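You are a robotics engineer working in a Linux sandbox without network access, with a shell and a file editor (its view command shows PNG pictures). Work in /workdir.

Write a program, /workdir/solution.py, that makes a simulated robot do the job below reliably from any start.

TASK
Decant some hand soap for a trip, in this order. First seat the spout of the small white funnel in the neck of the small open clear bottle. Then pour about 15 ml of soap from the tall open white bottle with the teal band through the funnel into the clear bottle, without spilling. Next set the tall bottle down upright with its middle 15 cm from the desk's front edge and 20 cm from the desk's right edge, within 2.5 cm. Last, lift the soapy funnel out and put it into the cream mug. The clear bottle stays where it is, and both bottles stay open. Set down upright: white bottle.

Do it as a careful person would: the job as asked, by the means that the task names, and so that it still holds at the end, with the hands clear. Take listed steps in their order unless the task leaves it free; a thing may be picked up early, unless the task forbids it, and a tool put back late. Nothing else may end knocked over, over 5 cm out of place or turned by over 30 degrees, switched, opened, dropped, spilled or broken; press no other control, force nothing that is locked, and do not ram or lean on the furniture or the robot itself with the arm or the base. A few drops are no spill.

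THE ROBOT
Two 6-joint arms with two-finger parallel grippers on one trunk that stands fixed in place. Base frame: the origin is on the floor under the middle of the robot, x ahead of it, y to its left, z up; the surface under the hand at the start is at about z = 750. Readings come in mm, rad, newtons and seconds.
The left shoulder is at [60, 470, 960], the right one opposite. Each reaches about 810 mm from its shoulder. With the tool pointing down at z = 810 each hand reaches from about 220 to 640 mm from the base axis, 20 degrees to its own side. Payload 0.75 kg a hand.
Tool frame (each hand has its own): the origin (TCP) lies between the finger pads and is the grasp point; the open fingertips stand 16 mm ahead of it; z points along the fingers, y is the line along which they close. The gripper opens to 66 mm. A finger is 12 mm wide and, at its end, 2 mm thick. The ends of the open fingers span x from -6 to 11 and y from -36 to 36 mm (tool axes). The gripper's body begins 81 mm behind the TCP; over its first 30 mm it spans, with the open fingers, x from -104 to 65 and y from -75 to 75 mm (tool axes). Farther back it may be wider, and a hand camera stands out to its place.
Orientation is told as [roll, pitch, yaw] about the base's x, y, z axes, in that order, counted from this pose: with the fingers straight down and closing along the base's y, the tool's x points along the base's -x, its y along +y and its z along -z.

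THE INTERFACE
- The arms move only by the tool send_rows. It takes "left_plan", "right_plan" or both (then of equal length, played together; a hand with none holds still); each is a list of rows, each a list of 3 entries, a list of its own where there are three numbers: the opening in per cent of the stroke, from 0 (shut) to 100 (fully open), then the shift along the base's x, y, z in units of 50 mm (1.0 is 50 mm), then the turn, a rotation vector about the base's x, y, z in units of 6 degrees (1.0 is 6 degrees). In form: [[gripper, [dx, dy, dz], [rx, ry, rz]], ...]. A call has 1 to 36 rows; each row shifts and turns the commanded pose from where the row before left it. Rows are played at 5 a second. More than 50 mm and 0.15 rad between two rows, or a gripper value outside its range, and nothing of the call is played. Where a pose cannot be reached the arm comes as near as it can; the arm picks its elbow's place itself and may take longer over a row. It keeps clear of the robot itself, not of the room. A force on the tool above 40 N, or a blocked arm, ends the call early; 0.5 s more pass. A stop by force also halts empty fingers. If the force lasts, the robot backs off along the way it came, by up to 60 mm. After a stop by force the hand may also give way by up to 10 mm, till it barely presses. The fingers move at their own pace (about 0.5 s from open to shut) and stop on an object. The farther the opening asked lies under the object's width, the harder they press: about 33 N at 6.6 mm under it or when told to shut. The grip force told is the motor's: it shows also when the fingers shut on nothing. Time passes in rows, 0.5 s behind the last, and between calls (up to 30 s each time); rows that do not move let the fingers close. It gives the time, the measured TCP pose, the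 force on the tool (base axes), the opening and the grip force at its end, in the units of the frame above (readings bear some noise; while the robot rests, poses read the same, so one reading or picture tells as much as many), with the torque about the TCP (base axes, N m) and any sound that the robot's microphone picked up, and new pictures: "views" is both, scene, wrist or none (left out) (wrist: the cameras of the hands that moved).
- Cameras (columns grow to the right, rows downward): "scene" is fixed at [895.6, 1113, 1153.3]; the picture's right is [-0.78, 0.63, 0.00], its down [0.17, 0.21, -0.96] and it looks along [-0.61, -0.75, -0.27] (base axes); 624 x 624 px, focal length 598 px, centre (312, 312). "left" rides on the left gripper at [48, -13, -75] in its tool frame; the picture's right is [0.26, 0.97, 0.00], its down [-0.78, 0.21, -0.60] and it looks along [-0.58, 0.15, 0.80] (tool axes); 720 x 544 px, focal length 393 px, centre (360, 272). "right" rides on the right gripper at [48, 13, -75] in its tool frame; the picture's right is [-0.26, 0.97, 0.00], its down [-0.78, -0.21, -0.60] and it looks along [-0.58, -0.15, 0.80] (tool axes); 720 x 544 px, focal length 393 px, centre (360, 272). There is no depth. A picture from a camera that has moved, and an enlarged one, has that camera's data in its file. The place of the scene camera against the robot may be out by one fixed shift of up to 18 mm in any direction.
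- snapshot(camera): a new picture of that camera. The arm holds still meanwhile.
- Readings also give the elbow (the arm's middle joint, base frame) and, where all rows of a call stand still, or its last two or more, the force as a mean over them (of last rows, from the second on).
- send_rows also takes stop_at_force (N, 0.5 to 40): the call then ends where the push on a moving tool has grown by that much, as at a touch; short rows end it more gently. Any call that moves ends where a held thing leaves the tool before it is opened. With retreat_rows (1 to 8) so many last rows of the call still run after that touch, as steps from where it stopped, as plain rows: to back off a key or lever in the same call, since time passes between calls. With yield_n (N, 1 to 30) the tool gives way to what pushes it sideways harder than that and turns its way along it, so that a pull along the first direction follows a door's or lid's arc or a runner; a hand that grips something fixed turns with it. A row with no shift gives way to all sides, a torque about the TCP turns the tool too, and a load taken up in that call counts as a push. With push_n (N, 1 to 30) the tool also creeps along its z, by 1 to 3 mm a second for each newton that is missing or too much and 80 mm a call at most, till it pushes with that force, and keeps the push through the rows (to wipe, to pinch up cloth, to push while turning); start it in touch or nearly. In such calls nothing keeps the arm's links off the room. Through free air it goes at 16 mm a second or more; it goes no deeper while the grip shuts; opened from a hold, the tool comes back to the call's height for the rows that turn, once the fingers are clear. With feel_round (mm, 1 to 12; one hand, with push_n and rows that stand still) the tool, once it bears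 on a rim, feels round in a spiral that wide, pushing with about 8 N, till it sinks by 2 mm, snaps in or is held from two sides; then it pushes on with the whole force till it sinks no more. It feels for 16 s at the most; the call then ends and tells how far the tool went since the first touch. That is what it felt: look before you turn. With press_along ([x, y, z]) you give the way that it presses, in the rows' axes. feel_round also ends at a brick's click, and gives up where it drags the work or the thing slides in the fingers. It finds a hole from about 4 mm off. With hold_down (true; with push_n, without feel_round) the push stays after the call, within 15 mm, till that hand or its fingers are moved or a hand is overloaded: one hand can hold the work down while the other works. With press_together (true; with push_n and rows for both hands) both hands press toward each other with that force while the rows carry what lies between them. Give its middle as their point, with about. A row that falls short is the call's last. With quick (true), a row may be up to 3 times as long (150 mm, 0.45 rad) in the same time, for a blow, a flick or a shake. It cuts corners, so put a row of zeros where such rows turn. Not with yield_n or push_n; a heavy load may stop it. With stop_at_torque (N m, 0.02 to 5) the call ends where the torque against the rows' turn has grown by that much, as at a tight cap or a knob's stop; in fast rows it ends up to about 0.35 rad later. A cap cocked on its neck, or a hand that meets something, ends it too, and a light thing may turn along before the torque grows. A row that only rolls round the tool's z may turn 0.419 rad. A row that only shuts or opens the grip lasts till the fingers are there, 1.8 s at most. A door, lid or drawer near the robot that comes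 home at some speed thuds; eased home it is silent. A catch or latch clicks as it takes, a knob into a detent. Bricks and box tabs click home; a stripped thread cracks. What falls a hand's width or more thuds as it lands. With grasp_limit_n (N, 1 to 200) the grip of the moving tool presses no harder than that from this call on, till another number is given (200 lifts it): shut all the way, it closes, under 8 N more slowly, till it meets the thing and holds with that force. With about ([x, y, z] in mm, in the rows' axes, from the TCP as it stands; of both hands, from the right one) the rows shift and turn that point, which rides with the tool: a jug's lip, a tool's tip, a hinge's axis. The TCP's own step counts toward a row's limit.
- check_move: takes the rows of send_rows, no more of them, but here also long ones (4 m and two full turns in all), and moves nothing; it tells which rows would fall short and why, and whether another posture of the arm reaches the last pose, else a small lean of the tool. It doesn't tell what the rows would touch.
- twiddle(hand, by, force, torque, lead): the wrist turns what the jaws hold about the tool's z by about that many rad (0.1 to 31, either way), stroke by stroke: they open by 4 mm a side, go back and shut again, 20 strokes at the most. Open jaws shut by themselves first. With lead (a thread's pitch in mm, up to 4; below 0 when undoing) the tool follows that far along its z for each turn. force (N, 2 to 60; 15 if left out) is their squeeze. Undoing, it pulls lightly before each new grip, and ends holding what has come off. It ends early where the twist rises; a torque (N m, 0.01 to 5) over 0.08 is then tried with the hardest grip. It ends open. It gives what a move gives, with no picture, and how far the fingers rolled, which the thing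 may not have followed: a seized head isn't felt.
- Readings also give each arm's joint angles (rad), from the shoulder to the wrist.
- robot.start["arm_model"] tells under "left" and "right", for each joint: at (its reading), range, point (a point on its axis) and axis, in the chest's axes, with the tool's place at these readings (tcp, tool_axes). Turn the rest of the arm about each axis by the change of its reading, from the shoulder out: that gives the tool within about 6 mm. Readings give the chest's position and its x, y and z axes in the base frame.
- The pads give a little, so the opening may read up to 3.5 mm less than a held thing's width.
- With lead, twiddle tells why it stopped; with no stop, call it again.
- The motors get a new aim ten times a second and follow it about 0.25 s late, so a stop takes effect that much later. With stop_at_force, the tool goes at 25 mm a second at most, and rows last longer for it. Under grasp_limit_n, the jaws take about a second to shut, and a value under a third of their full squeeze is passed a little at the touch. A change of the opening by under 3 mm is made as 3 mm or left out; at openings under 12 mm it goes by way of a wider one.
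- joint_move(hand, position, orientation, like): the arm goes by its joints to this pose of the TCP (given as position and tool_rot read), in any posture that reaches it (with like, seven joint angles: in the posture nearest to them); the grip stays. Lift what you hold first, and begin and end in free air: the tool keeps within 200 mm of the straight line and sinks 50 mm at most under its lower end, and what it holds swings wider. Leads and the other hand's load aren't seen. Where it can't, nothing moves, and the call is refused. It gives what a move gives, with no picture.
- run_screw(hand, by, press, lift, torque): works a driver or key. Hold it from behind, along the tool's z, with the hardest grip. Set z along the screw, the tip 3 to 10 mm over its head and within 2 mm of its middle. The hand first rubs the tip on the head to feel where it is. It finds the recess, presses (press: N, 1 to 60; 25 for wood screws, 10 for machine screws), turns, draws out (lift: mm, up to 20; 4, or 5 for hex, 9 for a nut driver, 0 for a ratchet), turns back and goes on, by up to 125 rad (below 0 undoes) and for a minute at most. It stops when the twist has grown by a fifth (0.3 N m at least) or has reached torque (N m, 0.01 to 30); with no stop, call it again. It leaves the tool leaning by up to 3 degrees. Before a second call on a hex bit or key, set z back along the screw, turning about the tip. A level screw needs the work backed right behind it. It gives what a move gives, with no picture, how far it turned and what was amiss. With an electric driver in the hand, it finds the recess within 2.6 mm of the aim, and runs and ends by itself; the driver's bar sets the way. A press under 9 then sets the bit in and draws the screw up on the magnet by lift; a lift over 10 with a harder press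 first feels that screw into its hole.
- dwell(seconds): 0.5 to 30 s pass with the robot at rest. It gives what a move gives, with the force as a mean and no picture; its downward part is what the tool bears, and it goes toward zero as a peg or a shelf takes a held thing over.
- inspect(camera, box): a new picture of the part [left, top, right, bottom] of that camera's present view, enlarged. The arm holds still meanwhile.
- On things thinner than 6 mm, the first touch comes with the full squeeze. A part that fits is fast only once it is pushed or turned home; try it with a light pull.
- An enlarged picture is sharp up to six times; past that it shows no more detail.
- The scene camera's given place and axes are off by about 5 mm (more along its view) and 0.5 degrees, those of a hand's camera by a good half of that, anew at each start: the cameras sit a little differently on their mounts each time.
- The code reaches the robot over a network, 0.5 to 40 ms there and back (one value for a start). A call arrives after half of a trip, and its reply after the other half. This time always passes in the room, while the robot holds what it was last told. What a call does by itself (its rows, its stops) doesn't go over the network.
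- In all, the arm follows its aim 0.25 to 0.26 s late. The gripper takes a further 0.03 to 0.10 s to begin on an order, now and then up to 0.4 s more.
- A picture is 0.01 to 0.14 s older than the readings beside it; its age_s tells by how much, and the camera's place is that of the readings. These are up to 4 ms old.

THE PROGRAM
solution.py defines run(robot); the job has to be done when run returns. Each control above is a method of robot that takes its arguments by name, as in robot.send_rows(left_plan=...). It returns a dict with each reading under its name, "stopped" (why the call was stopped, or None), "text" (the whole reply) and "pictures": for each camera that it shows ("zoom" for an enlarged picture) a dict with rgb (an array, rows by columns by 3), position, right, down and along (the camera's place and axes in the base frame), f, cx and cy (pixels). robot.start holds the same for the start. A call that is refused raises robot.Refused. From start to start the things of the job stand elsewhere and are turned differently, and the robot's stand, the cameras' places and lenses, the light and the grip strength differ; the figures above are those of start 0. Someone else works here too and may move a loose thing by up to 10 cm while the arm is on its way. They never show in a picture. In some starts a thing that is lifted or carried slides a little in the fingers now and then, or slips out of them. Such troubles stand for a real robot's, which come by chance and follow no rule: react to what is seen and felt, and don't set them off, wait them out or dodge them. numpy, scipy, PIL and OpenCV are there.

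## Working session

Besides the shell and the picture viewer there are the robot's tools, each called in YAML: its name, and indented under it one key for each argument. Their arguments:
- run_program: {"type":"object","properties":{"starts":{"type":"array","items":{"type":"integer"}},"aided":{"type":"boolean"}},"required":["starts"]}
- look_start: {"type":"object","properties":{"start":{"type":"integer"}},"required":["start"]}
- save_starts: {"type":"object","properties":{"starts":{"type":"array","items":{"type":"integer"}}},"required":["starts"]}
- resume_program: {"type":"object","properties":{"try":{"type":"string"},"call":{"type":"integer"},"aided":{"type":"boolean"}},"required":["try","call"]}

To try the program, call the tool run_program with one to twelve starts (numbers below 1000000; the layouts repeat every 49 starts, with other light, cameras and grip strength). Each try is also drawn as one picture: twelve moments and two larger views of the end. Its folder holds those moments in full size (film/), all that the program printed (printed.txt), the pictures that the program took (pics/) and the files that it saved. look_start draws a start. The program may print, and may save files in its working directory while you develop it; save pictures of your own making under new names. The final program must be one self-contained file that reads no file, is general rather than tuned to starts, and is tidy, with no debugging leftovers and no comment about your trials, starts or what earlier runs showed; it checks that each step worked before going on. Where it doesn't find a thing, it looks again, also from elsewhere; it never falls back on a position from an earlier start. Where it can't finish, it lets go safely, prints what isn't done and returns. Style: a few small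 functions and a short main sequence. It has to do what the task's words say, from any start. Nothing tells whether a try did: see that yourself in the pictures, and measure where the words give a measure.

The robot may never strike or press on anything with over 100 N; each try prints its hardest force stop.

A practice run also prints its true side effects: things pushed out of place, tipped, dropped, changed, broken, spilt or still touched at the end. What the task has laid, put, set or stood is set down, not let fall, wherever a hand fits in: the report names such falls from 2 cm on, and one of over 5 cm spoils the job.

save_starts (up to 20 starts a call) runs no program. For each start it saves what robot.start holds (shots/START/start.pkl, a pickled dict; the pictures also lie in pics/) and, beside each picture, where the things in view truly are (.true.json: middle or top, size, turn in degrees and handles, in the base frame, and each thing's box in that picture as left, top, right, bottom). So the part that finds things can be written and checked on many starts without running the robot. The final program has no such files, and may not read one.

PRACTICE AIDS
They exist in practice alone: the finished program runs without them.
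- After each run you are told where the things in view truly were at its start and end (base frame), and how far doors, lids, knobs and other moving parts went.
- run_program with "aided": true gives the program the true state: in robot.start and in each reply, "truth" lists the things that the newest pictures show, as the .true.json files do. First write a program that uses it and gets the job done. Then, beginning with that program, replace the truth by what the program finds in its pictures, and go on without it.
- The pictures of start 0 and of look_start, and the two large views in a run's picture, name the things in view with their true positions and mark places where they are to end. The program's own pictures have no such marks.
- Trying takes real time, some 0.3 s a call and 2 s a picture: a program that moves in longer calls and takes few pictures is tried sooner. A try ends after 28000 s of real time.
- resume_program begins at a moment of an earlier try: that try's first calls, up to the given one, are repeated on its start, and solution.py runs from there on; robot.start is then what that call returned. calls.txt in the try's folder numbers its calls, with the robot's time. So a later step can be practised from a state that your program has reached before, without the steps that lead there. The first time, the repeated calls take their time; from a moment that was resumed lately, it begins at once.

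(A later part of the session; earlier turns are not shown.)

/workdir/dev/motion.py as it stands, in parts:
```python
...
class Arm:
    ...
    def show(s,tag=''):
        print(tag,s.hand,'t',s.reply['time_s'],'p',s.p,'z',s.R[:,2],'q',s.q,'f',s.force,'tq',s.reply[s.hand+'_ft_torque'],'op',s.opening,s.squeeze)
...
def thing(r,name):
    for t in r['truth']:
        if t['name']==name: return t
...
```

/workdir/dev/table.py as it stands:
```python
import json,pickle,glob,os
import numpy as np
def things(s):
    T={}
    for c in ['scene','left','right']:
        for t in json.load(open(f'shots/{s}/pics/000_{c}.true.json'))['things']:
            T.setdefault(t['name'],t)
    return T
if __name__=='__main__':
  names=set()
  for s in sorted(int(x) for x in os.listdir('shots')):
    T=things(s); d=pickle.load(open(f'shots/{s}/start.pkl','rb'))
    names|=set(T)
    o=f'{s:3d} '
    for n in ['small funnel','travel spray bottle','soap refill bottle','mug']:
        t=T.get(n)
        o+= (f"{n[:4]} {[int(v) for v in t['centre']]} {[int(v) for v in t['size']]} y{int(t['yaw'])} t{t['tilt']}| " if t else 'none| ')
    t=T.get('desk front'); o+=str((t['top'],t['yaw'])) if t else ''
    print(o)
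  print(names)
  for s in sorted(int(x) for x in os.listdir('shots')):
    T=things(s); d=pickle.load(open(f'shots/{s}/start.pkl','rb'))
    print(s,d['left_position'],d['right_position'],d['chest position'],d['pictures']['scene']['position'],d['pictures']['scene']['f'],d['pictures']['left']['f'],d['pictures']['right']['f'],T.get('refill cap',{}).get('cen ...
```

```bash
cd /workdir; ls; ls dev runs; cat dev/motion.py
```

```text
dev
pics
runs
shots
solution.py
start0
dev:
core0.py
e1.py
e2.py
e3.py
e4.py
geo.py
kin.py
last.sh
m.png
m2.png
mont.py
motion.py
plot.py
t1.py
t2.py
t3.py
t4.py
t5.py
t6.py
table.py
vision.py

runs:
004_start1
005_start1
006_start1
007_start1
008_start1
009_start2
010_start1
import numpy as np, pickle, json, time, cv2
from scipy.spatial.transform import Rotation as Rot
np.set_printoptions(precision=2,suppress=True,linewidth=200)
DOWN = np.diag([-1.0, 1.0, -1.0])
UP = np.array([0.0, 0.0, 1.0])
JOINTS = [0, 1, 3, 4, 5, 6]
PLAY = np.array([1.5, 19.0, 6.0, 1.0, 1.5, 1.0]) / 1000


def turn(v):
    return cv2.Rodrigues(np.asarray(v, float))[0]


def rotvec(R):
    return Rot.from_matrix(R).as_rotvec()


def tool(yaw, lean, roll=0.0):
    y, l, r = np.radians([yaw, lean, roll])
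    return turn([0, 0, y]) @ turn([0, -l, 0]) @ DOWN @ turn([0, 0, r])


class Arm:
    def __init__(self, robot, hand):
        self.robot, self.hand = robot, hand
        model, chest = robot.start['arm_model'][hand], np.array(robot.start['chest position'])
        self.at = np.array(model['at'])[JOINTS]
        self.points = np.array(model['point'])[JOINTS] + chest
        axes = np.array(model['axis'])[JOINTS]
        self.axes = axes / np.linalg.norm(axes, axis=1, keepdims=True)
        self.limits = np.array(model['range'])[JOINTS]
        self.tcp = np.array(model['tcp']) + chest
        self.tcp_axes = Rot.from_matrix(np.array(model['tool_axes']).T).as_matrix()
        self.read(robot.start)
        self.grip = 100.0 if self.opening > 60 else 0.0
        self.forget_aim()

    def fk(self, q):
        R, t, axes, points = np.eye(3), np.zeros(3), [], []
        for axis, point, angle in zip(self.axes, self.points, q - self.at):
            axes.append(R @ axis)
            points.append(R @ point + t)
            step = turn(axis * angle)
            t, R = t + R @ (point - step @ point), R @ step
        p = R @ self.tcp + t
        return p, R @ self.tcp_axes, np.vstack([np.cross(axes, p - points).T, 200 * np.array(axes).T])

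    def ik(self, p, R, q):
        q = np.array(q, float)
        for _ in range(40):
            p1, R1, J = self.fk(q)
            step = np.linalg.solve(J.T @ J + 4 * np.eye(6), J.T @ np.r_[p - p1, 200 * rotvec(R @ R1.T)])
            q += step * min(1.0, 0.3 / (np.abs(step).max() + 1e-12))
            if np.abs(step).max() < 2e-5:
                break
        return q

    def read(self, reply):
        h = self.hand
        self.reply = reply
        self.p = np.array(reply[h + '_position'], float)
        self.R = Rot.from_euler('xyz', reply[h + '_tool_rot']).as_matrix() @ DOWN
        self.q = self.ik(self.p, self.R, np.array(reply[h + '_joint angles'])[JOINTS])
        self.force = np.array(reply[h + '_ft_force'])
        self.opening, self.squeeze = reply[h + '_opening'], reply[h + '_finger_force']

    def forget_aim(self):
        self.aim, self.slack = self.q.copy(), np.zeros(6)

    def play(self, aims, rest=0, **options):
        p0, R0, _ = self.fk(self.aim)
        rows = []
        for q in aims:
            p1, R1, _ = self.fk(q)
            shift, spin = p1 - p0, rotvec(R1 @ R0.T)
            n = int(max(np.linalg.norm(shift) / 49, np.linalg.norm(spin) / 0.148)) + 1
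            rows += [[self.grip, (shift / 50 / n).tolist(), (np.degrees(spin) / 6 / n).tolist()]] * n
            p0, R0 = p1, R1
        rows += [[self.grip, [0, 0, 0], [0, 0, 0]]] * rest
        for i in range(0, len(rows), 36):
            reply = self.robot.send_rows(**{self.hand + '_plan': rows[i:i + 36]}, **options)
            self.read(reply)
            if reply['stopped']:
                print('STOPPED', reply['stopped'])
                self.forget_aim()
                return reply
        if len(aims):
            self.aim = aims[-1]
        return reply

    def follow(self, poses, rest=0, **options):
        q, slack, bias, aims = self.q, self.slack, self.aim - self.q - self.slack, []
        q_start, aim_start, slack_start = self.q, self.aim, self.slack
        for p, R in poses:
            q_next = self.ik(p, R, q)
            step = q_next - q
            slack = np.clip(slack + PLAY * step / 0.0006, -PLAY, PLAY)
            aims.append(q_next + bias + slack)
            q = q_next
        reply = self.play(aims, rest, **options)
        if not reply['stopped']:
            self.slack = slack
        return reply

    def line(self, p, R, speed=30.0, spin=0.11):
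        shift, angle = np.asarray(p, float) - self.p, rotvec(R @ self.R.T)
        n = int(max(np.linalg.norm(shift) / speed, np.linalg.norm(angle) / spin)) + 1
        return [(self.p + shift * s, turn(angle * s) @ self.R) for s in np.arange(1, n + 1) / n]

    def move(self, p, R, tol=None, speed=30.0, spin=0.11, rest=0, **options):
        reply = self.follow(self.line(p, R, speed, spin), rest, **options)
        for k in range(5 if tol else 0):
            e=(np.linalg.norm(p - self.p), np.linalg.norm(rotvec(R @ self.R.T)))
            if DEBUG: print('   settle',k,self.p-p,np.degrees(e[1]).round(2), ((self.q-self.ik(p,R,self.q))*1000).round(1))
            if reply['stopped'] or (e[0] < tol and e[1] < tol / 80):
                break
            reply = self.follow([(p, R)])
        return reply

    def set_grip(self, mm, **options):
        self.grip = float(np.clip(mm / 0.66, 0, 100))
        return self.play([], 2, **options)

    def swing(self, p, R, seed):
        q = self.ik(p, R, seed)
        reply = self.robot.joint_move(hand=self.hand, position=list(map(float, p)),
                                      orientation=Rot.from_matrix(R @ DOWN).as_euler('xyz').tolist(),
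                                      like=np.insert(q, 2, 0).tolist())
        self.read(reply)
        self.aim, self.slack = self.ik(p, R, self.q), np.zeros(6)
        return reply

    def show(s,tag=''):
        print(tag,s.hand,'t',s.reply['time_s'],'p',s.p,'z',s.R[:,2],'q',s.q,'f',s.force,'tq',s.reply[s.hand+'_ft_torque'],'op',s.opening,s.squeeze)
DEBUG=False
def thing(r,name):
    for t in r['truth']:
        if t['name']==name: return t
def look_at(arm,target,dist,yaw,elev):
    "tool pose whose camera looks at target"
    s=1 if arm.hand=='left' else -1
    cam=np.array([48,-13*s,-75.]); C=np.array([[0.26*s,0.97,0],[-0.78,0.21*s,-0.6],[-0.58,0.15*s,0.8]]).T; C=Rot.from_matrix(C).as_matrix()
    R=tool(yaw,90-elev-35.5); return np.asarray(target)-dist*(R@C[:,2])-R@cam,R
```

```bash
cd /workdir; cat dev/vision.py; cat dev/e3.py; cat runs/010_start1/printed.txt | head -60; cat runs/010_start1/calls.txt | head -40
```

```text
import numpy as np, cv2
from collections import namedtuple
UP = np.array([0.0, 0.0, 1.0])
from scipy.ndimage import gaussian_filter1d, maximum_filter1d, uniform_filter1d
Fit = namedtuple('Fit', 'foot axis score')
Shape = namedtuple('Shape', 'profile rims')
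FUNNEL = Shape([(5, 0), (5, 24), (25.5, 53), (25.5, 58)], [(25.5, 58), (24.5, 58)])
TALL = Shape([(33, 0), (35, 3), (35, 132), (13.5, 163), (13.5, 180)], [(13.5, 180), (12.5, 180)])
CLEAR = Shape([(13, 0), (14.3, 2), (14.3, 57), (9, 67), (9, 78)], [(9, 78), (8, 78)])
MUG = Shape([(36, 0), (39, 4), (39, 95)], [(39, 95), (35, 95)])


def unit(v):
    return v / np.linalg.norm(v, axis=-1, keepdims=True)


class View:
    def __init__(self, pic, eye, axes):
        self.rgb, self.eye, self.axes = pic['rgb'], eye, axes
        self.f, self.centre = pic['f'], np.array([pic['cx'], pic['cy']]) - 0.5
        self.light = cv2.GaussianBlur(self.rgb.astype(np.float32), (0, 0), 0.7)
        self.free = np.ones(self.rgb.shape[:2], np.float32)

    def project(self, points):
        c = (points - self.eye) @ self.axes
        return self.centre + self.f * c[..., :2] / np.maximum(c[..., 2:], 1.0)

    def rays(self, pixels):
        d = (np.asarray(pixels, float) - self.centre) / self.f
        return unit(np.concatenate([d, np.ones_like(d[..., :1])], -1) @ self.axes.T)

    def on_level(self, pixels, z):
        d = self.rays(pixels)
        return self.eye + d * ((z - self.eye[2]) / d[..., 2:])


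def sample(image, pixels):
    flat = pixels.reshape(-1, pixels.shape[-2], 2).astype(np.float32)
    out = cv2.remap(image, flat[..., 0], flat[..., 1], cv2.INTER_LINEAR)
    return out.reshape(pixels.shape[:-1] + image.shape[2:])


def inside(shape, points):
    r, z = np.array(shape.profile, float).T
    return np.hypot(points[..., 0], points[..., 1]) < np.interp(points[..., 2], z, r, left=0, right=0) - 0.15


def frame(axis):
    x = unit(np.cross([0.0, 1.0, 0.01], axis))
    return np.column_stack([x, np.cross(axis, x), axis])


def outline(shape, eye, step):
    """Points and tangents of the visible edges of an upright shape at the origin, seen from eye."""
    def circle(r, z):
        a = np.linspace(0, 2 * np.pi, max(16, int(2 * np.pi * r / step)), endpoint=False)
        return np.c_[r * np.cos(a), r * np.sin(a), np.full_like(a, z)], np.c_[-np.sin(a), np.cos(a), 0 * a]
    parts = [circle(r, z) for r, z in shape.profile[:-1]]
    for (r0, z0), (r1, z1) in zip(shape.profile, shape.profile[1:]):
        c = (r0 + (r0 - r1) / (z1 - z0) * (z0 - eye[2])) / max(np.hypot(*eye[:2]), 1e-6)
        for a in np.arctan2(eye[1], eye[0]) + np.array([-1, 1]) * np.arccos(c) if abs(c) < 1 else []:
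            p0, p1 = np.array([r0 * np.cos(a), r0 * np.sin(a), z0]), np.array([r1 * np.cos(a), r1 * np.sin(a), z1])
            n = int(np.linalg.norm(p1 - p0) / step) + 1
            parts.append((p0 + np.outer((np.arange(n) + 0.5) / n, p1 - p0), np.tile(unit(p1 - p0), (n, 1))))
    points, tangents = (np.vstack(x) for x in zip(*parts))
    reach = np.geomspace(0.6, 200, 30)
    line = points[:, None] + unit(eye - points)[:, None] * np.r_[-reach, reach][:, None]
    keep = ~inside(shape, line).any(1)
    parts = [(points[keep], tangents[keep])] + [circle(r, z) for r, z in shape.rims]
    return tuple(np.vstack(x) for x in zip(*parts))


def edge_scan(view, shape, foot, axis, reach):
    """Edge strength along the normals of an outline (half-pixel steps), and how it moves with the pose."""
    M = frame(axis)
    scale = view.f / np.linalg.norm(view.eye - foot - axis * shape.profile[-1][1] / 2)
    local, tangents = outline(shape, (view.eye - foot) @ M, max(shape.profile[-1][1] / 60, 3 / scale))
    points = foot + local @ M.T
    pixels = view.project(points)
    along = unit(view.project(points + 0.1 * tangents @ M.T) - pixels + 1e-9)
    normal = along[:, ::-1] * [1, -1]
    shift = np.stack([np.sum((view.project(points + e) - pixels) * normal, 1) * 10 for e in 0.1 * M.T], 1)
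    tilt = shift[:, :2] * (local[:, 2:] - shape.profile[-1][1]) - shift[:, 2:] * local[:, :2]
    half = int(reach * scale) + 8
    scan = pixels[:, None] + normal[:, None] * np.arange(-half, half + 0.1, 0.5)[:, None]
    light = np.mean([sample(view.light, scan + along[:, None] * s) for s in (-2, -1, 0, 1, 2)], 0)
    slope = np.sqrt(np.mean(np.gradient(light, 0.5, axis=1) ** 2, -1))
    seen = sample(view.free, scan) > 0.99
    edge = slope ** 2 / (slope ** 2 + 2.0 ** 2) * (slope / (maximum_filter1d(slope, 7, axis=1) + 1e-6)) ** 2
    edge = np.where(seen, edge - 0.7 * uniform_filter1d(edge, 25, axis=1), 0.1)
    return edge.astype(np.float32), slope * seen, 2 * np.c_[shift @ M.T, tilt], pixels


def lookup(table, offsets):
    n, width = table.shape
    columns = np.clip(np.rint(offsets + width // 2), 0, width - 1).astype(np.int32)
    return table[np.arange(n), columns]


def fit(views, shape, foot, spread, axis=UP, lean=0.0):
    """Pose of a shape near a guess: a shrinking random search over the edges, then least squares."""
    rng, height = np.random.default_rng(0), shape.profile[-1][1]
    sigma = np.r_[np.broadcast_to(spread, 3), lean, lean] + 1e-6
    foot, total = np.array(foot, float), np.zeros(5)
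    for share in (1.0, 0.3, 0, 0):
        scans = [edge_scan(v, shape, foot, axis, 2.5 * share * sigma[:3].max()) for v in views]
        best = np.zeros(5)
        if share:
            J = np.vstack([s[2] for s in scans])
            size = share * np.sqrt(np.mean((J * sigma) ** 2) * 5)
            tries = rng.normal(size=(2500, 5)) * sigma * share
            for blur in np.geomspace(max(size / 5, 1.5), 1.0, 6):
                tries = tries.astype(np.float32)
                score = sum(lookup(gaussian_filter1d(e, blur, axis=1), tries @ j.T.astype(np.float32)).sum(1) for e, _, j, _ in scans)
                score = score - 0.5 * np.sum(((tries + total) / sigma) ** 2, 1)
                elite = tries[np.argsort(-score)[:30]]
                cover = np.linalg.inv(J.T @ J / len(J) / blur ** 2 + np.diag(16 / (share * sigma) ** 2))
                tries = np.vstack([elite, np.repeat(elite, 25, 0) + rng.normal(size=(750, 5)) @ np.linalg.cholesky(cover).T])
            best = elite[0].astype(float)
        else:
            J, miss, weight = [], [], []
            for edge, slope, j, _ in scans:
                mid = edge.shape[1] // 2
                k = mid - 3 + np.argmax(slope[:, mid - 3:mid + 4], 1)
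                a, b, c = (slope[np.arange(len(k)), k + d] for d in (-1, 0, 1))
                miss.append(k - mid + np.clip((c - a) / (2 * (2 * b - a - c) + 1e-6), -0.5, 0.5))
                weight.append(((b >= a) & (b >= c) & (a > 0) & (c > 0)) * b ** 2 / (b ** 2 + 4))
                J.append(j)
            J, miss, weight = np.vstack(J), np.concatenate(miss), np.concatenate(weight)
            for _ in range(3):
                w = weight / (1 + ((miss - J @ best) / 1.5) ** 2) / 4
                best = np.linalg.solve(J.T * w @ J + np.diag(sigma ** -2), J.T * w @ miss - total / sigma ** 2)
        total += best
        top = foot + height * axis + best[:3]
        axis = unit(axis + frame(axis)[:, :2] @ best[3:])
        foot = top - height * axis
    seen = np.concatenate([s[1][:, s[1].shape[1] // 2] > 0 for s in scans])
    edges = np.concatenate([s[0][:, s[0].shape[1] // 2 - 1:s[0].shape[1] // 2 + 2].max(1) for s in scans])
    return Fit(foot, axis, float(edges[seen].sum() / max(seen.sum(), 0.5 * len(seen))))
def tr(r,n):
    t=thing(r,n); return None if t is None else (t['centre'],t.get('tilt'),{k:v for k,v in t.items() if k not in ('name','centre','size','yaw','tilt','foot_top_z','box')})
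def run(robot):
    global DEBUG
    R=Arm(robot,'right'); L=Arm(robot,'left'); st=robot.start
    B=np.array(thing(st,'soap refill bottle')['centre']); B[2]=750
    F=np.array(thing(st,'small funnel')['centre']); F[2]=750
    C=np.array(thing(st,'travel spray bottle')['centre']); C[2]=750
    R.move(np.array([300,-260,1080.]),tool(30,10))
    def see(A):
        r=robot.snapshot(camera=A.hand); p=r['pictures'][A.hand]
        return r,View(p,p['position'],Rot.from_matrix(np.array([p['right'],p['down'],p['along']]).T).as_matrix())
    T=tool(-40,28); g=F+[0,0,55]-T[:,2]*6
    L.move(g-T[:,2]*90+[0,0,40],T); L.move(g-T[:,2]*45,T,tol=1); r,v=see(L); f=fit([v],FUNNEL,F,10,lean=0.04); print(f)
    g=f.foot+f.axis*55-T[:,2]*6
    L.move(g-T[:,2]*28,T,tol=1); r,v=see(L); f=fit([v],FUNNEL,f.foot,4,lean=0.04); print(f)
    g=f.foot+f.axis*55-T[:,2]*6
    L.move(g,T,tol=0.8,speed=5); r=robot.snapshot(camera='left'); print(tr(r,'small funnel'))
    L.set_grip(0,grasp_limit_n=12); L.play([],3); L.show('shut'); r=robot.snapshot(camera='left'); print(tr(r,'small funnel'))
    L.move(L.p+[0,0,95],T,speed=15); L.show('lift'); r=robot.snapshot(camera='left'); print(tr(r,'small funnel'))
    T=tool(-50,28)
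    L.move(C+[0,0,78+55+30]-T[:,2]*6,T,tol=1)
    for h in (22,14,8,4):
        r=robot.snapshot(camera='left'); f=np.array(thing(r,'small funnel')['centre']); print(tr(r,'small funnel'))
        p=L.p+(C+[0,0,78+29+h]-f); L.move(p,T,speed=3); print(L.p-p)
    r=robot.snapshot(camera='left');print(tr(r,'small funnel'))
    robot.inspect(camera='left',box=[230,0,490,200])
    for dz in (2,4,6,8,12,16,20,24,27,30,32):
        L.move(p-[0,0,dz],T,speed=3); print(dz,L.p-p,L.force)
        if dz in (8,27,30,32): r=robot.snapshot(camera='left');print(tr(r,'small funnel'),tr(r,'travel spray bottle'))
    L.set_grip(56); L.set_grip(66); r=robot.snapshot(camera='left');print(tr(r,'small funnel'),tr(r,'travel spray bottle'))
    L.move(L.p-T[:,2]*80,T,speed=15)
    L.move(*look_at(L,C+[0,0,80],200,-65,30),tol=2); r=robot.snapshot(camera='left');print(tr(r,'small funnel'),tr(r,'travel spray bottle'))
    T=tool(20,80,180); fw=np.array([np.cos(.35),np.sin(.35),0])
    neck=B+[0,0,170]
    R.swing(neck-fw*50+[0,0,90],T,[1.1,.3,2.3,.9,-1,2.8]); R.show('swing')
    R.move(neck-fw*45+[0,0,10],T,tol=2); R.show('pre')
    R.move(neck-T[:,2]*8,T,tol=1,speed=10); R.show('at')
    R.set_grip(0); R.show('shut'); r=robot.snapshot(camera='right'); print(tr(r,'soap refill bottle'))
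    lf=np.array([-fw[1],fw[0],0]); lip0=B+[0,0,180]+lf*13; off=R.R.T@(lip0-R.p)
    R.move(R.p+[0,0,20],T,speed=5)
    def pose(lip,a):
        M=turn(-fw*np.radians(a))@T; return lip-M@off,M
    R.move(*pose(C-lf*45+[0,0,205],0),speed=15)
    R.follow([pose(C-lf*(45-40*s)+[0,0,205-50*s],55*s) for s in np.linspace(0,1,25)])
    R.move(*pose(C-lf*5+[0,0,150],55),tol=1.5); r=robot.snapshot(camera='right'); print(tr(r,'soap refill bottle'))
    robot.snapshot(camera='left')
    pickle.dump(dict(off=off,C=C),open('state.pkl','wb')); print('off',off)
Fit(foot=array([357.06, 126.26, 738.03]), axis=array([ 0.02, -0.01,  1.  ]), score=0.10027566858240076)
Fit(foot=array([354.79, 123.75, 733.18]), axis=array([0.02, 0.01, 1.  ]), score=0.10425064517205294)
([299.0, 184.0, 765.0], 69, {})
shut left t 26.3 p [352.4 128.3 789.5] z [ 0.36 -0.3  -0.88] q [ 0.91  0.43  2.07 -0.56  0.19  0.74] f [-0.8  1.   4.4] tq [-0.18, -0.01, -0.01] op 0.3 0.1
([299.0, 184.0, 765.0], 69, {})
lift left t 28.3 p [354.8 128.7 887.1] z [ 0.36 -0.3  -0.88] q [ 0.9   0.2   2.01 -0.22  0.45  0.38] f [-0.6  1.1 -9.1] tq [-0.3, -0.24, -0.04] op 0.3 0.2
([299.0, 184.0, 765.0], 69, {})
([299.0, 184.0, 765.0], 69, {})
[-124.3  181.5  -72.8]
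([299.0, 184.0, 765.0], 69, {})
[-141.4  204.   -76.8]
([299.0, 184.0, 765.0], 69, {})
[-170.2  258.3 -110.6]
([299.0, 184.0, 765.0], 69, {})
[-207.8  315.2 -122.9]
([299.0, 184.0, 765.0], 69, {})
2 [-361.9  553.2 -234.7] [ 4.  -6.1 -8.8]
4 [-353.3  545.4 -222.6] [  0.3  -5.1 -11.9]
6 [-242.   364.3 -147.8] [ 0.3  0.3 -6.6]
8 [-152.9  217.7  -90.9] [-2.8  3.5 -2.4]
([299.0, 184.0, 765.0], 69, {}) ([437.0, -39.0, 789.0], 0, {})
12 [-130.1  186.2  -94.3] [ 11.  -16.2   2.2]
16 [-129.9  186.1  -75.7] [-6.   9.7 -0.5]
20 [-128.   182.7 -111. ] [ 4.9 -7.9 -3.3]
24 [-124.8  181.3  -77.3] [-1.9  2.9  3.4]
27 [-136.1  207.6 -126.4] [-4.9  8.  -2.6]
([299.0, 184.0, 765.0], 69, {}) ([437.0, -39.0, 789.0], 0, {})
30 [-122.6  188.5 -102.4] [-3.3  3.2  2.1]
([299.0, 184.0, 765.0], 69, {}) ([437.0, -39.0, 789.0], 0, {})
32 [-122.3  173.  -123.6] [-0.4  1.1  0.2]
([299.0, 184.0, 765.0], 69, {}) ([437.0, -39.0, 789.0], 0, {})
([299.0, 184.0, 765.0], 69, {}) ([437.0, -39.0, 789.0], 0, {})
STOPPED stopped in row 9 (left hand): the force on the tool passed its limit at 51 N (the readings are from after the stop); the commanded pose is now the measured one
([299.0, 184.0, 765.0], 69, {}) ([437.0, -39.0, 789.0], 0, {})
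swing right t 353.3 p [ 309.8 -124.7 1009.5] z [ 0.92  0.34 -0.18] q [ 1.34  0.04  2.31  1.27 -1.03  2.38] f [2.2 0.9 6.2] tq [-0.07, 0.19, 0.38] op 66.0 0.1
pre right t 355.3 p [ 313.5 -123.3  931.4] z [ 0.93  0.34 -0.17] q [ 1.33  0.3   2.35  1.11 -1.15  2.7 ] f [ -1.4   1.1 -10.8] tq [0.12, -0.26, -0.29] op 66.0 0.0
at right t 357.3 p [ 348.4 -110.5  922.1] z [ 0.92  0.34 -0.17] q [ 1.23  0.37  2.27  1.02 -1.09  2.71] f [ -2.   -0.2 -11.7] tq [0.14, -0.23, -0.28] op 66.0 0.1
shut right t 358.7 p [ 349.  -109.2  923.5] z [ 0.92  0.35 -0.17] q [ 1.23  0.37  2.26  1.01 -1.09  2.71] f [-0.3  1.  -9.5] tq [0.02, 0.03, 0.02] op 0.0 25.9
([256.0, 50.0, 840.0], 0, {})
([256.0, 50.0, 840.0], 0, {})
off [  7.54 -11.71   5.87]
1 1.8 s send_rows
2 4.0 s send_rows
3 5.2 s send_rows
4 5.9 s send_rows
5 6.8 s send_rows
6 7.7 s send_rows
7 8.4 s send_rows
8 9.2 s send_rows
9 9.2 s snapshot
10 10.3 s send_rows
11 11.1 s send_rows
12 11.8 s send_rows
13 12.5 s send_rows
14 13.2 s send_rows
15 14.1 s send_rows
16 14.1 s snapshot
17 16.4 s send_rows
18 17.3 s send_rows
19 18.0 s send_rows
20 18.8 s send_rows
21 19.5 s send_rows
22 20.2 s send_rows
23 20.2 s snapshot
24 25.2 s send_rows
25 26.3 s send_rows
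26 26.3 s snapshot
27 28.3 s send_rows
28 28.3 s snapshot
29 30.3 s send_rows
30 31.0 s send_rows
31 31.8 s send_rows
32 32.5 s send_rows
33 33.2 s send_rows
34 34.0 s send_rows
35 34.0 s snapshot
36 42.5 s send_rows
37 50.2 s send_rows
38 55.5 s send_rows
39 55.6 s snapshot
40 64.3 s send_rows
```

```bash
cd /workdir; ls runs/010_start1 runs/010_start1/pics runs/010_start1/film | head -70; python3 -c "
import sys; sys.path.insert(0,'dev')
from table import things
print(things(1))
"
```

```text
runs/010_start1:
calls.txt
film
film.png
pics
printed.txt
solution.py
state.pkl

runs/010_start1/film:
00_0s.png
01_16s.png
02_42s.png
03_64s.png
04_86s.png
05_115s.png
06_147s.png
07_186s.png
08_225s.png
09_268s.png
10_322s.png
11_369s.png

runs/010_start1/pics:
000_left.json
000_left.png
000_right.json
000_right.png
000_scene.json
000_scene.png
010_left.json
010_left.png
018_left.json
018_left.png
026_left.json
026_left.png
030_left.json
030_left.png
032_left.json
032_left.png
040_left.json
040_left.png
047_left.json
047_left.png
054_left.json
054_left.png
060_left.json
060_left.png
066_left.json
066_left.png
067_zoom.json
067_zoom.png
101_left.json
101_left.png
121_left.json
121_left.png
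126_left.json
126_left.png
131_left.json
131_left.png
134_left.json
134_left.png
137_left.json
137_left.png
144_right.json
144_right.png
150_right.json
150_right.png
151_left.json
151_left.png
{'small funnel': {'name': 'small funnel', 'centre': [372.0, 129.0, 779.0], 'size': [52.0, 49.0, 58.0], 'yaw': 49.0, 'tilt': 0, 'foot_top_z': [750.0, 808.0], 'box': [402, 309, 437, 351]}, 'travel spray bottle': {'name': 'travel spray bottle', 'centre': [437.0, -39.0, 789.0], 'size': [29.0, 29.0, 78.0], 'yaw': -177.0, 'tilt': 0, 'foot_top_z': [750.0, 828.0], 'box': [415, 372, 441, 430]}, 'soap refill bottle': {'name': 'soap refill bottle', 'centre': [356.0, -108.0, 840.0], 'size': [70.0, 70.0, 180.0], 'yaw': 47.0, 'tilt': 0, 'foot_top_z': [750.0, 930.0], 'box': [321, 310, 382, 456]}, 'desk front': {'name': 'desk front', 'top': [270.0, 280.0, 750.0], 'size': [1160.0, 230.0], 'yaw': -90.0}, 'mug': {'name': 'mug', 'centre': [369.0, 252.0, 797.0], 'size': [116.0, 78.0, 95.0], 'yaw': -177.0, 'tilt': 0, 'foot_top_z': [750.0, 845.0], 'handles': [[316.0, 249.0, 805.0]], 'box': [406, 255, 478, 326]}, 'refill cap': {'name': 'refill cap', 'centre': [450.0, -230.0, 759.0], 'size': [35.0, 34.0, 17.0], 'yaw': -90.0, 'tilt': 0, 'foot_top_z': [750.0, 767.0], 'box': [370, 510, 403, 546]}, 'clear sprayer hood': {'name': 'clear sprayer hood', 'centre': [570.0, 1.0, 836.0], 'size': [20.0, 19.0, 24.0], 'yaw': -90.0, 'tilt': 1, 'foot_top_z': [823.0, 848.0], 'box': [538, 370, 558, 394]}, 'sprayer button': {'name': 'sprayer button', 'centre': [570.0, 1.0, 837.0], 'handles': [[571.0, 1.0, 843.0]], 'moves': 'slides', 'axis': [-0.01, -0.01, -1.0], 'now': -0.0, 'shut_open': [0.0, 4.0], 'box': [542, 374, 555, 387]}, 'sprayer top': {'name': 'sprayer top', 'centre': [570.0, 1.0, 790.0], 'size': [25.0, 24.0, 79.0],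 'yaw': -90.0, 'tilt': 1, 'foot_top_z': [750.0, 830.0], 'box': [534, 383, 556, 436]}, 'hand soap pump': {'name': 'hand soap pump', 'centre': [676.0, -186.0, 937.0], 'handles': [[684.0, -193.0, 943.0]], 'moves': 'slides', 'axis': [0.0, 0.0, -1.0], 'now': -0.0, 'shut_open': [0.0, 13.0]}, 'hand soap bottle collar': {'name': 'hand soap bottle collar', 'centre': [684.0, -193.0, 836.0], 'size': [33.0, 32.0, 156.0], 'yaw': -132.0, 'tilt': 0, 'foot_top_z': [758.0, 914.0]}, 'pointed cap': {'name': 'pointed cap', 'centre': [677.0, -65.0, 841.0], 'size': [26.0, 25.0, 54.0], 'yaw': -90.0, 'tilt': 0, 'foot_top_z': [814.0, 868.0]}, 'right desk drawer': {'name': 'right desk drawer', 'centre': [340.0, -3.0, 649.0], 'handles': [[131.0, -3.0, 668.0]], 'moves': 'slides', 'axis': [-1.0, 0.0, 0.0], 'now': 0.0, 'shut_open': [0.0, 350.0], 'box': [124, 546, 135, 583]}, 'round cap': {'name': 'round cap', 'centre': [683.0, -99.0, 829.0], 'size': [31.0, 30.0, 31.0], 'yaw': -82.0, 'tilt': 0, 'foot_top_z': [814.0, 845.0]}, 'crumpled tissue': {'name': 'crumpled tissue', 'centre': [572.0, 319.0, 757.0], 'corners': [[638.0, 299.0, 756.0], [603.0, 386.0, 755.0], [505.0, 332.0, 760.0], [558.0, 255.0, 758.0]], 'top_z': 769.0, 'own_corners': [[505.0, 332.0, 760.0], [558.0, 255.0, 758.0], [638.0, 299.0, 756.0], [603.0, 386.0, 755.0]], 'lies_open': 0.74, 'box': [527, 300, 607, 337]}, 'hand soap bottle': {'name': 'hand soap bottle', 'centre': [684.0, -193.0, 828.0], 'size': [103.0, 61.0, 156.0], 'yaw': -132.0, 'tilt': 0, 'foot_top_z': [750.0, 906.0], 'box': [584, 484, 624, 617]}}
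```

View /workdir/runs/010_start1/film.png

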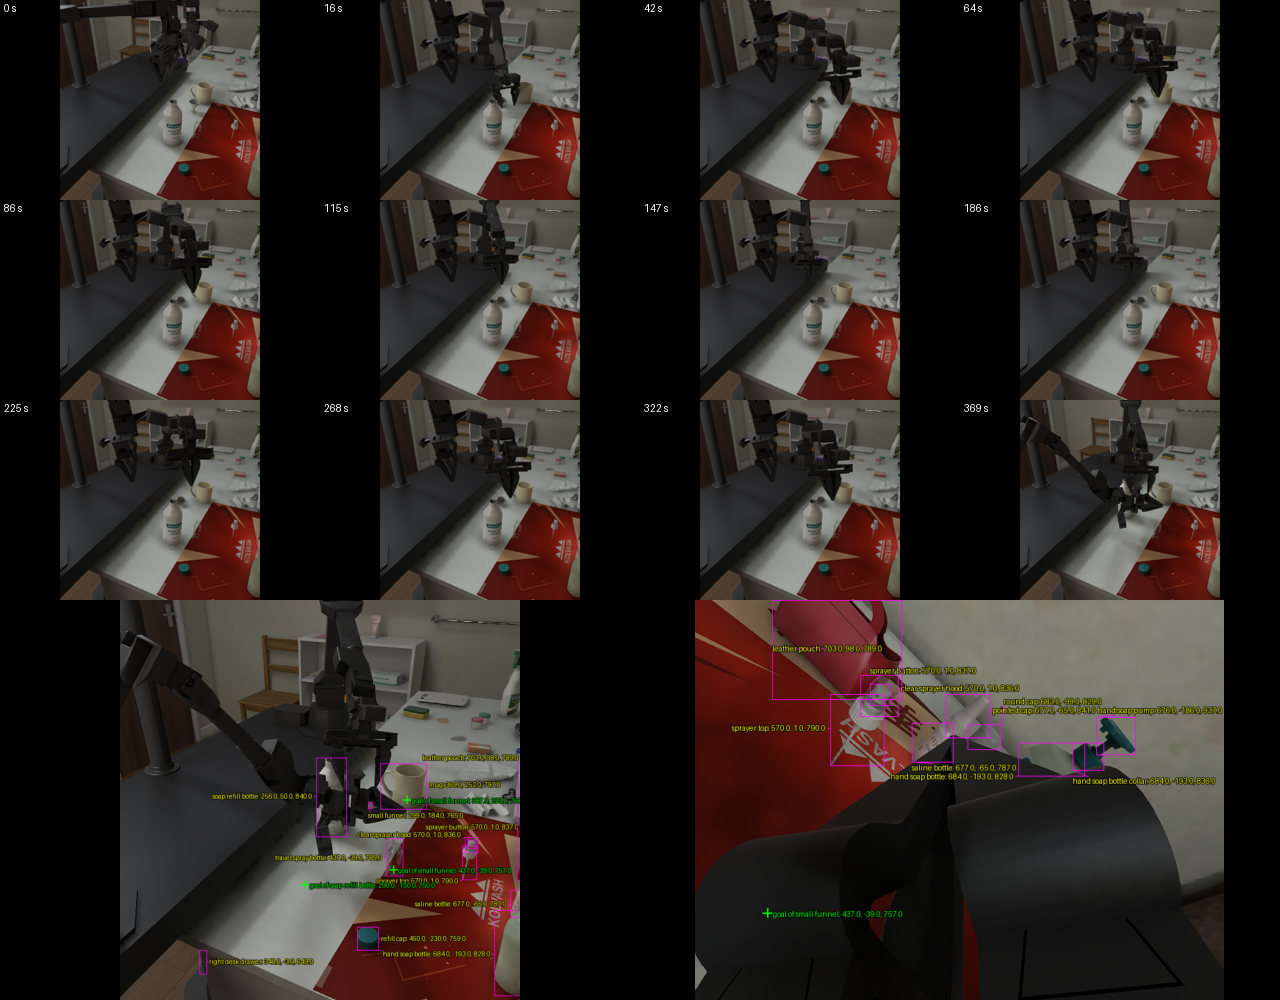

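```bash
cd /workdir; python3 dev/mont.py dev/m.png 2 1 runs/010_start1/pics/000_left.png runs/010_start1/pics/010_left.png runs/010_start1/film/00_0s.png runs/010_start1/film/01_16s.png; cat runs/010_start1/pics/010_left.json; cat dev/last.sh; cat dev/mont.py
```

```text
{"position": [286.8, 184.2, 891.2], "right": [0.4568, 0.8815, -0.1195], "down": [0.4449, -0.1101, 0.8889], "along": [0.7704, -0.4592, -0.4424], "f": 393.2, "cx": 360.0, "cy": 272.0, "age_s": 0.043}#!/bin/bash
ls -d /workdir/runs/* | tail -${1:-1}
import sys,cv2,numpy as np
def mont(files,out,cols=3,scale=1.0,labels=None):
    ims=[cv2.imread(f) if isinstance(f,str) else f for f in files]
    h=max(i.shape[0] for i in ims); w=max(i.shape[1] for i in ims)
    rows=(len(ims)+cols-1)//cols
    M=np.zeros((rows*h,cols*w,3),np.uint8)
    for k,i in enumerate(ims):
        i=i.copy()
        lab=labels[k] if labels else (files[k][-28:] if isinstance(files[k],str) else str(k))
        cv2.putText(i,lab,(4,18),cv2.FONT_HERSHEY_SIMPLEX,0.55,(0,255,255),1,cv2.LINE_AA)
        M[(k//cols)*h:(k//cols)*h+i.shape[0],(k%cols)*w:(k%cols)*w+i.shape[1]]=i
    if scale!=1: M=cv2.resize(M,None,fx=scale,fy=scale,interpolation=cv2.INTER_AREA)
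    cv2.imwrite(out,M)
if __name__=='__main__':
    mont(sys.argv[4:],sys.argv[1],int(sys.argv[2]),float(sys.argv[3]))
```

View /workdir/dev/m.png

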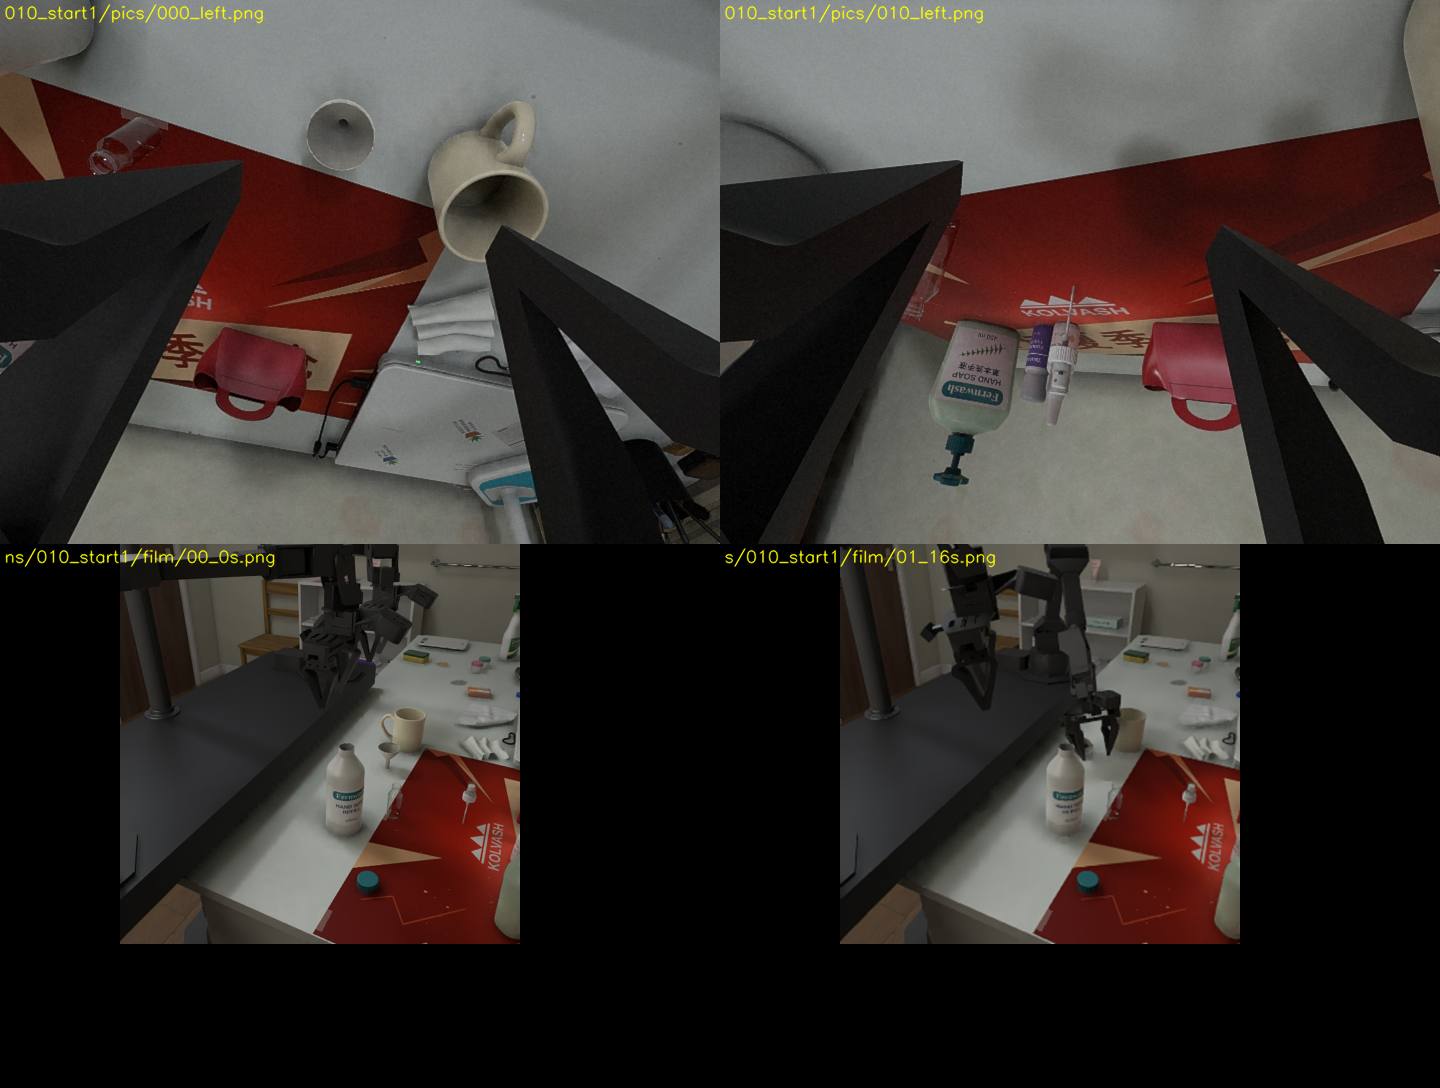

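```bash
cd /workdir; cat > dev/e5.py <<'E'
def run(robot):
    L=Arm(robot,'left'); L.show()
    r=robot.snapshot(camera='scene'); t=thing(r,'small funnel'); print(t and (t['centre'],t['tilt']))
    r=robot.snapshot(camera='left'); t=thing(r,'small funnel'); print(t and (t['centre'],t['tilt']))
E
cat dev/motion.py dev/vision.py dev/e5.py > solution.py
```

```text
(no output)
```

resume_program:
  try: "010_start1"
  call: 2
  aided: true

```text
start 1: the program ran to its end; ended at 4 s after 2 calls; force stops 0; side effects: none; picture: runs/011_start1/film.png
truly, at the start (base frame, mm): small funnel middle [372.0, 129.0, 779.0], turned 49.0 degrees; travel spray bottle middle [437.0, -39.0, 789.0], turned -177.0 degrees; soap refill bottle middle [356.0, -108.0, 840.0], turned 47.0 degrees; desk front top [270.0, 280.0, 750.0], turned -90.0 degrees; mug middle [369.0, 252.0, 797.0], turned -177.0 degrees; refill cap middle [450.0, -230.0, 759.0], turned -90.0 degrees; clear sprayer hood middle [570.0, 1.0, 836.0], turned -90.0 degrees; sprayer button middle [570.0, 1.0, 837.0], slid to -0.0 (shut 0.0, open 4.0); sprayer top middle [570.0, 1.0, 790.0], turned -90.0 degrees; hand soap pump middle [676.0, -186.0, 937.0], slid to -0.0 (shut 0.0, open 13.0); hand soap bottle collar middle [684.0, -193.0, 836.0], turned -132.0 degrees; pointed cap middle [677.0, -65.0, 841.0], turned -90.0 degrees; right desk drawer middle [340.0, -3.0, 649.0], slid to 0.0 (shut 0.0, open 350.0); round cap middle [683.0, -99.0, 829.0], turned -82.0 degrees; crumpled tissue middle [572.0, 319.0, 757.0], its own corners [[505.0, 332.0, 760.0], [558.0, 255.0, 758.0], [638.0, 299.0, 756.0], [603.0, 386.0, 755.0]], 74% lying open; hand soap bottle middle [684.0, -193.0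, 828.0], turned -132.0 degrees
truly, at the end (base frame, mm): small funnel middle [372.0, 129.0, 779.0], turned 49.0 degrees; travel spray bottle middle [437.0, -39.0, 789.0], turned -177.0 degrees; soap refill bottle middle [356.0, -108.0, 840.0], turned 47.0 degrees; desk front top [270.0, 280.0, 750.0], turned -90.0 degrees; mug middle [369.0, 252.0, 797.0], turned -177.0 degrees; clear sprayer hood middle [570.0, 1.0, 836.0], turned -90.0 degrees; sprayer button middle [570.0, 1.0, 837.0], slid to -0.0 (shut 0.0, open 4.0); sprayer top middle [570.0, 1.0, 790.0], turned -90.0 degrees; right desk drawer middle [340.0, -3.0, 649.0], slid to 0.0 (shut 0.0, open 350.0); crumpled tissue middle [572.0, 319.0, 757.0], its own corners [[505.0, 332.0, 760.0], [558.0, 255.0, 758.0], [638.0, 299.0, 756.0], [603.0, 386.0, 755.0]], 74% lying open; refill cap middle [450.0, -230.0, 759.0], turned -90.0 degrees; leather pouch middle [703.0, 98.0, 789.0]; hand soap pump middle [676.0, -186.0, 937.0], slid to -0.0 (shut 0.0, open 13.0); pointed cap middle [677.0, -65.0, 841.0], turned -90.0 degrees; USB plug middle [716.0, 246.0, 758.0], turned 82.0 degrees; saline bottle middle [677.0, -65.0, 787.0], turned -90.0 degrees
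truly, parts that move: sprayer button slides from 0 (shut) to 4 (open) mm: -0 at the start, -0 to -0 on the way, -0 at the end; hand soap pump slides from 0 (shut) to 13 (open) mm: -0 at the start, -0 to -0 on the way, -0 at the end; right desk drawer slides from 0 (shut) to 350 (open) mm: 0 at the start, 0 to 0 on the way, 0 at the end
 left t 4.0 p [336.2 159.5 930.9] z [ 0.35 -0.3  -0.89] q [ 0.88  0.02  2.08 -0.14  0.58  0.28] f [  8.7 -12.1  -1.1] tq [0.34, 0.2, 0.06] op 66.0 0.1
([372.0, 129.0, 779.0], 0)
([372.0, 129.0, 779.0], 0)
```

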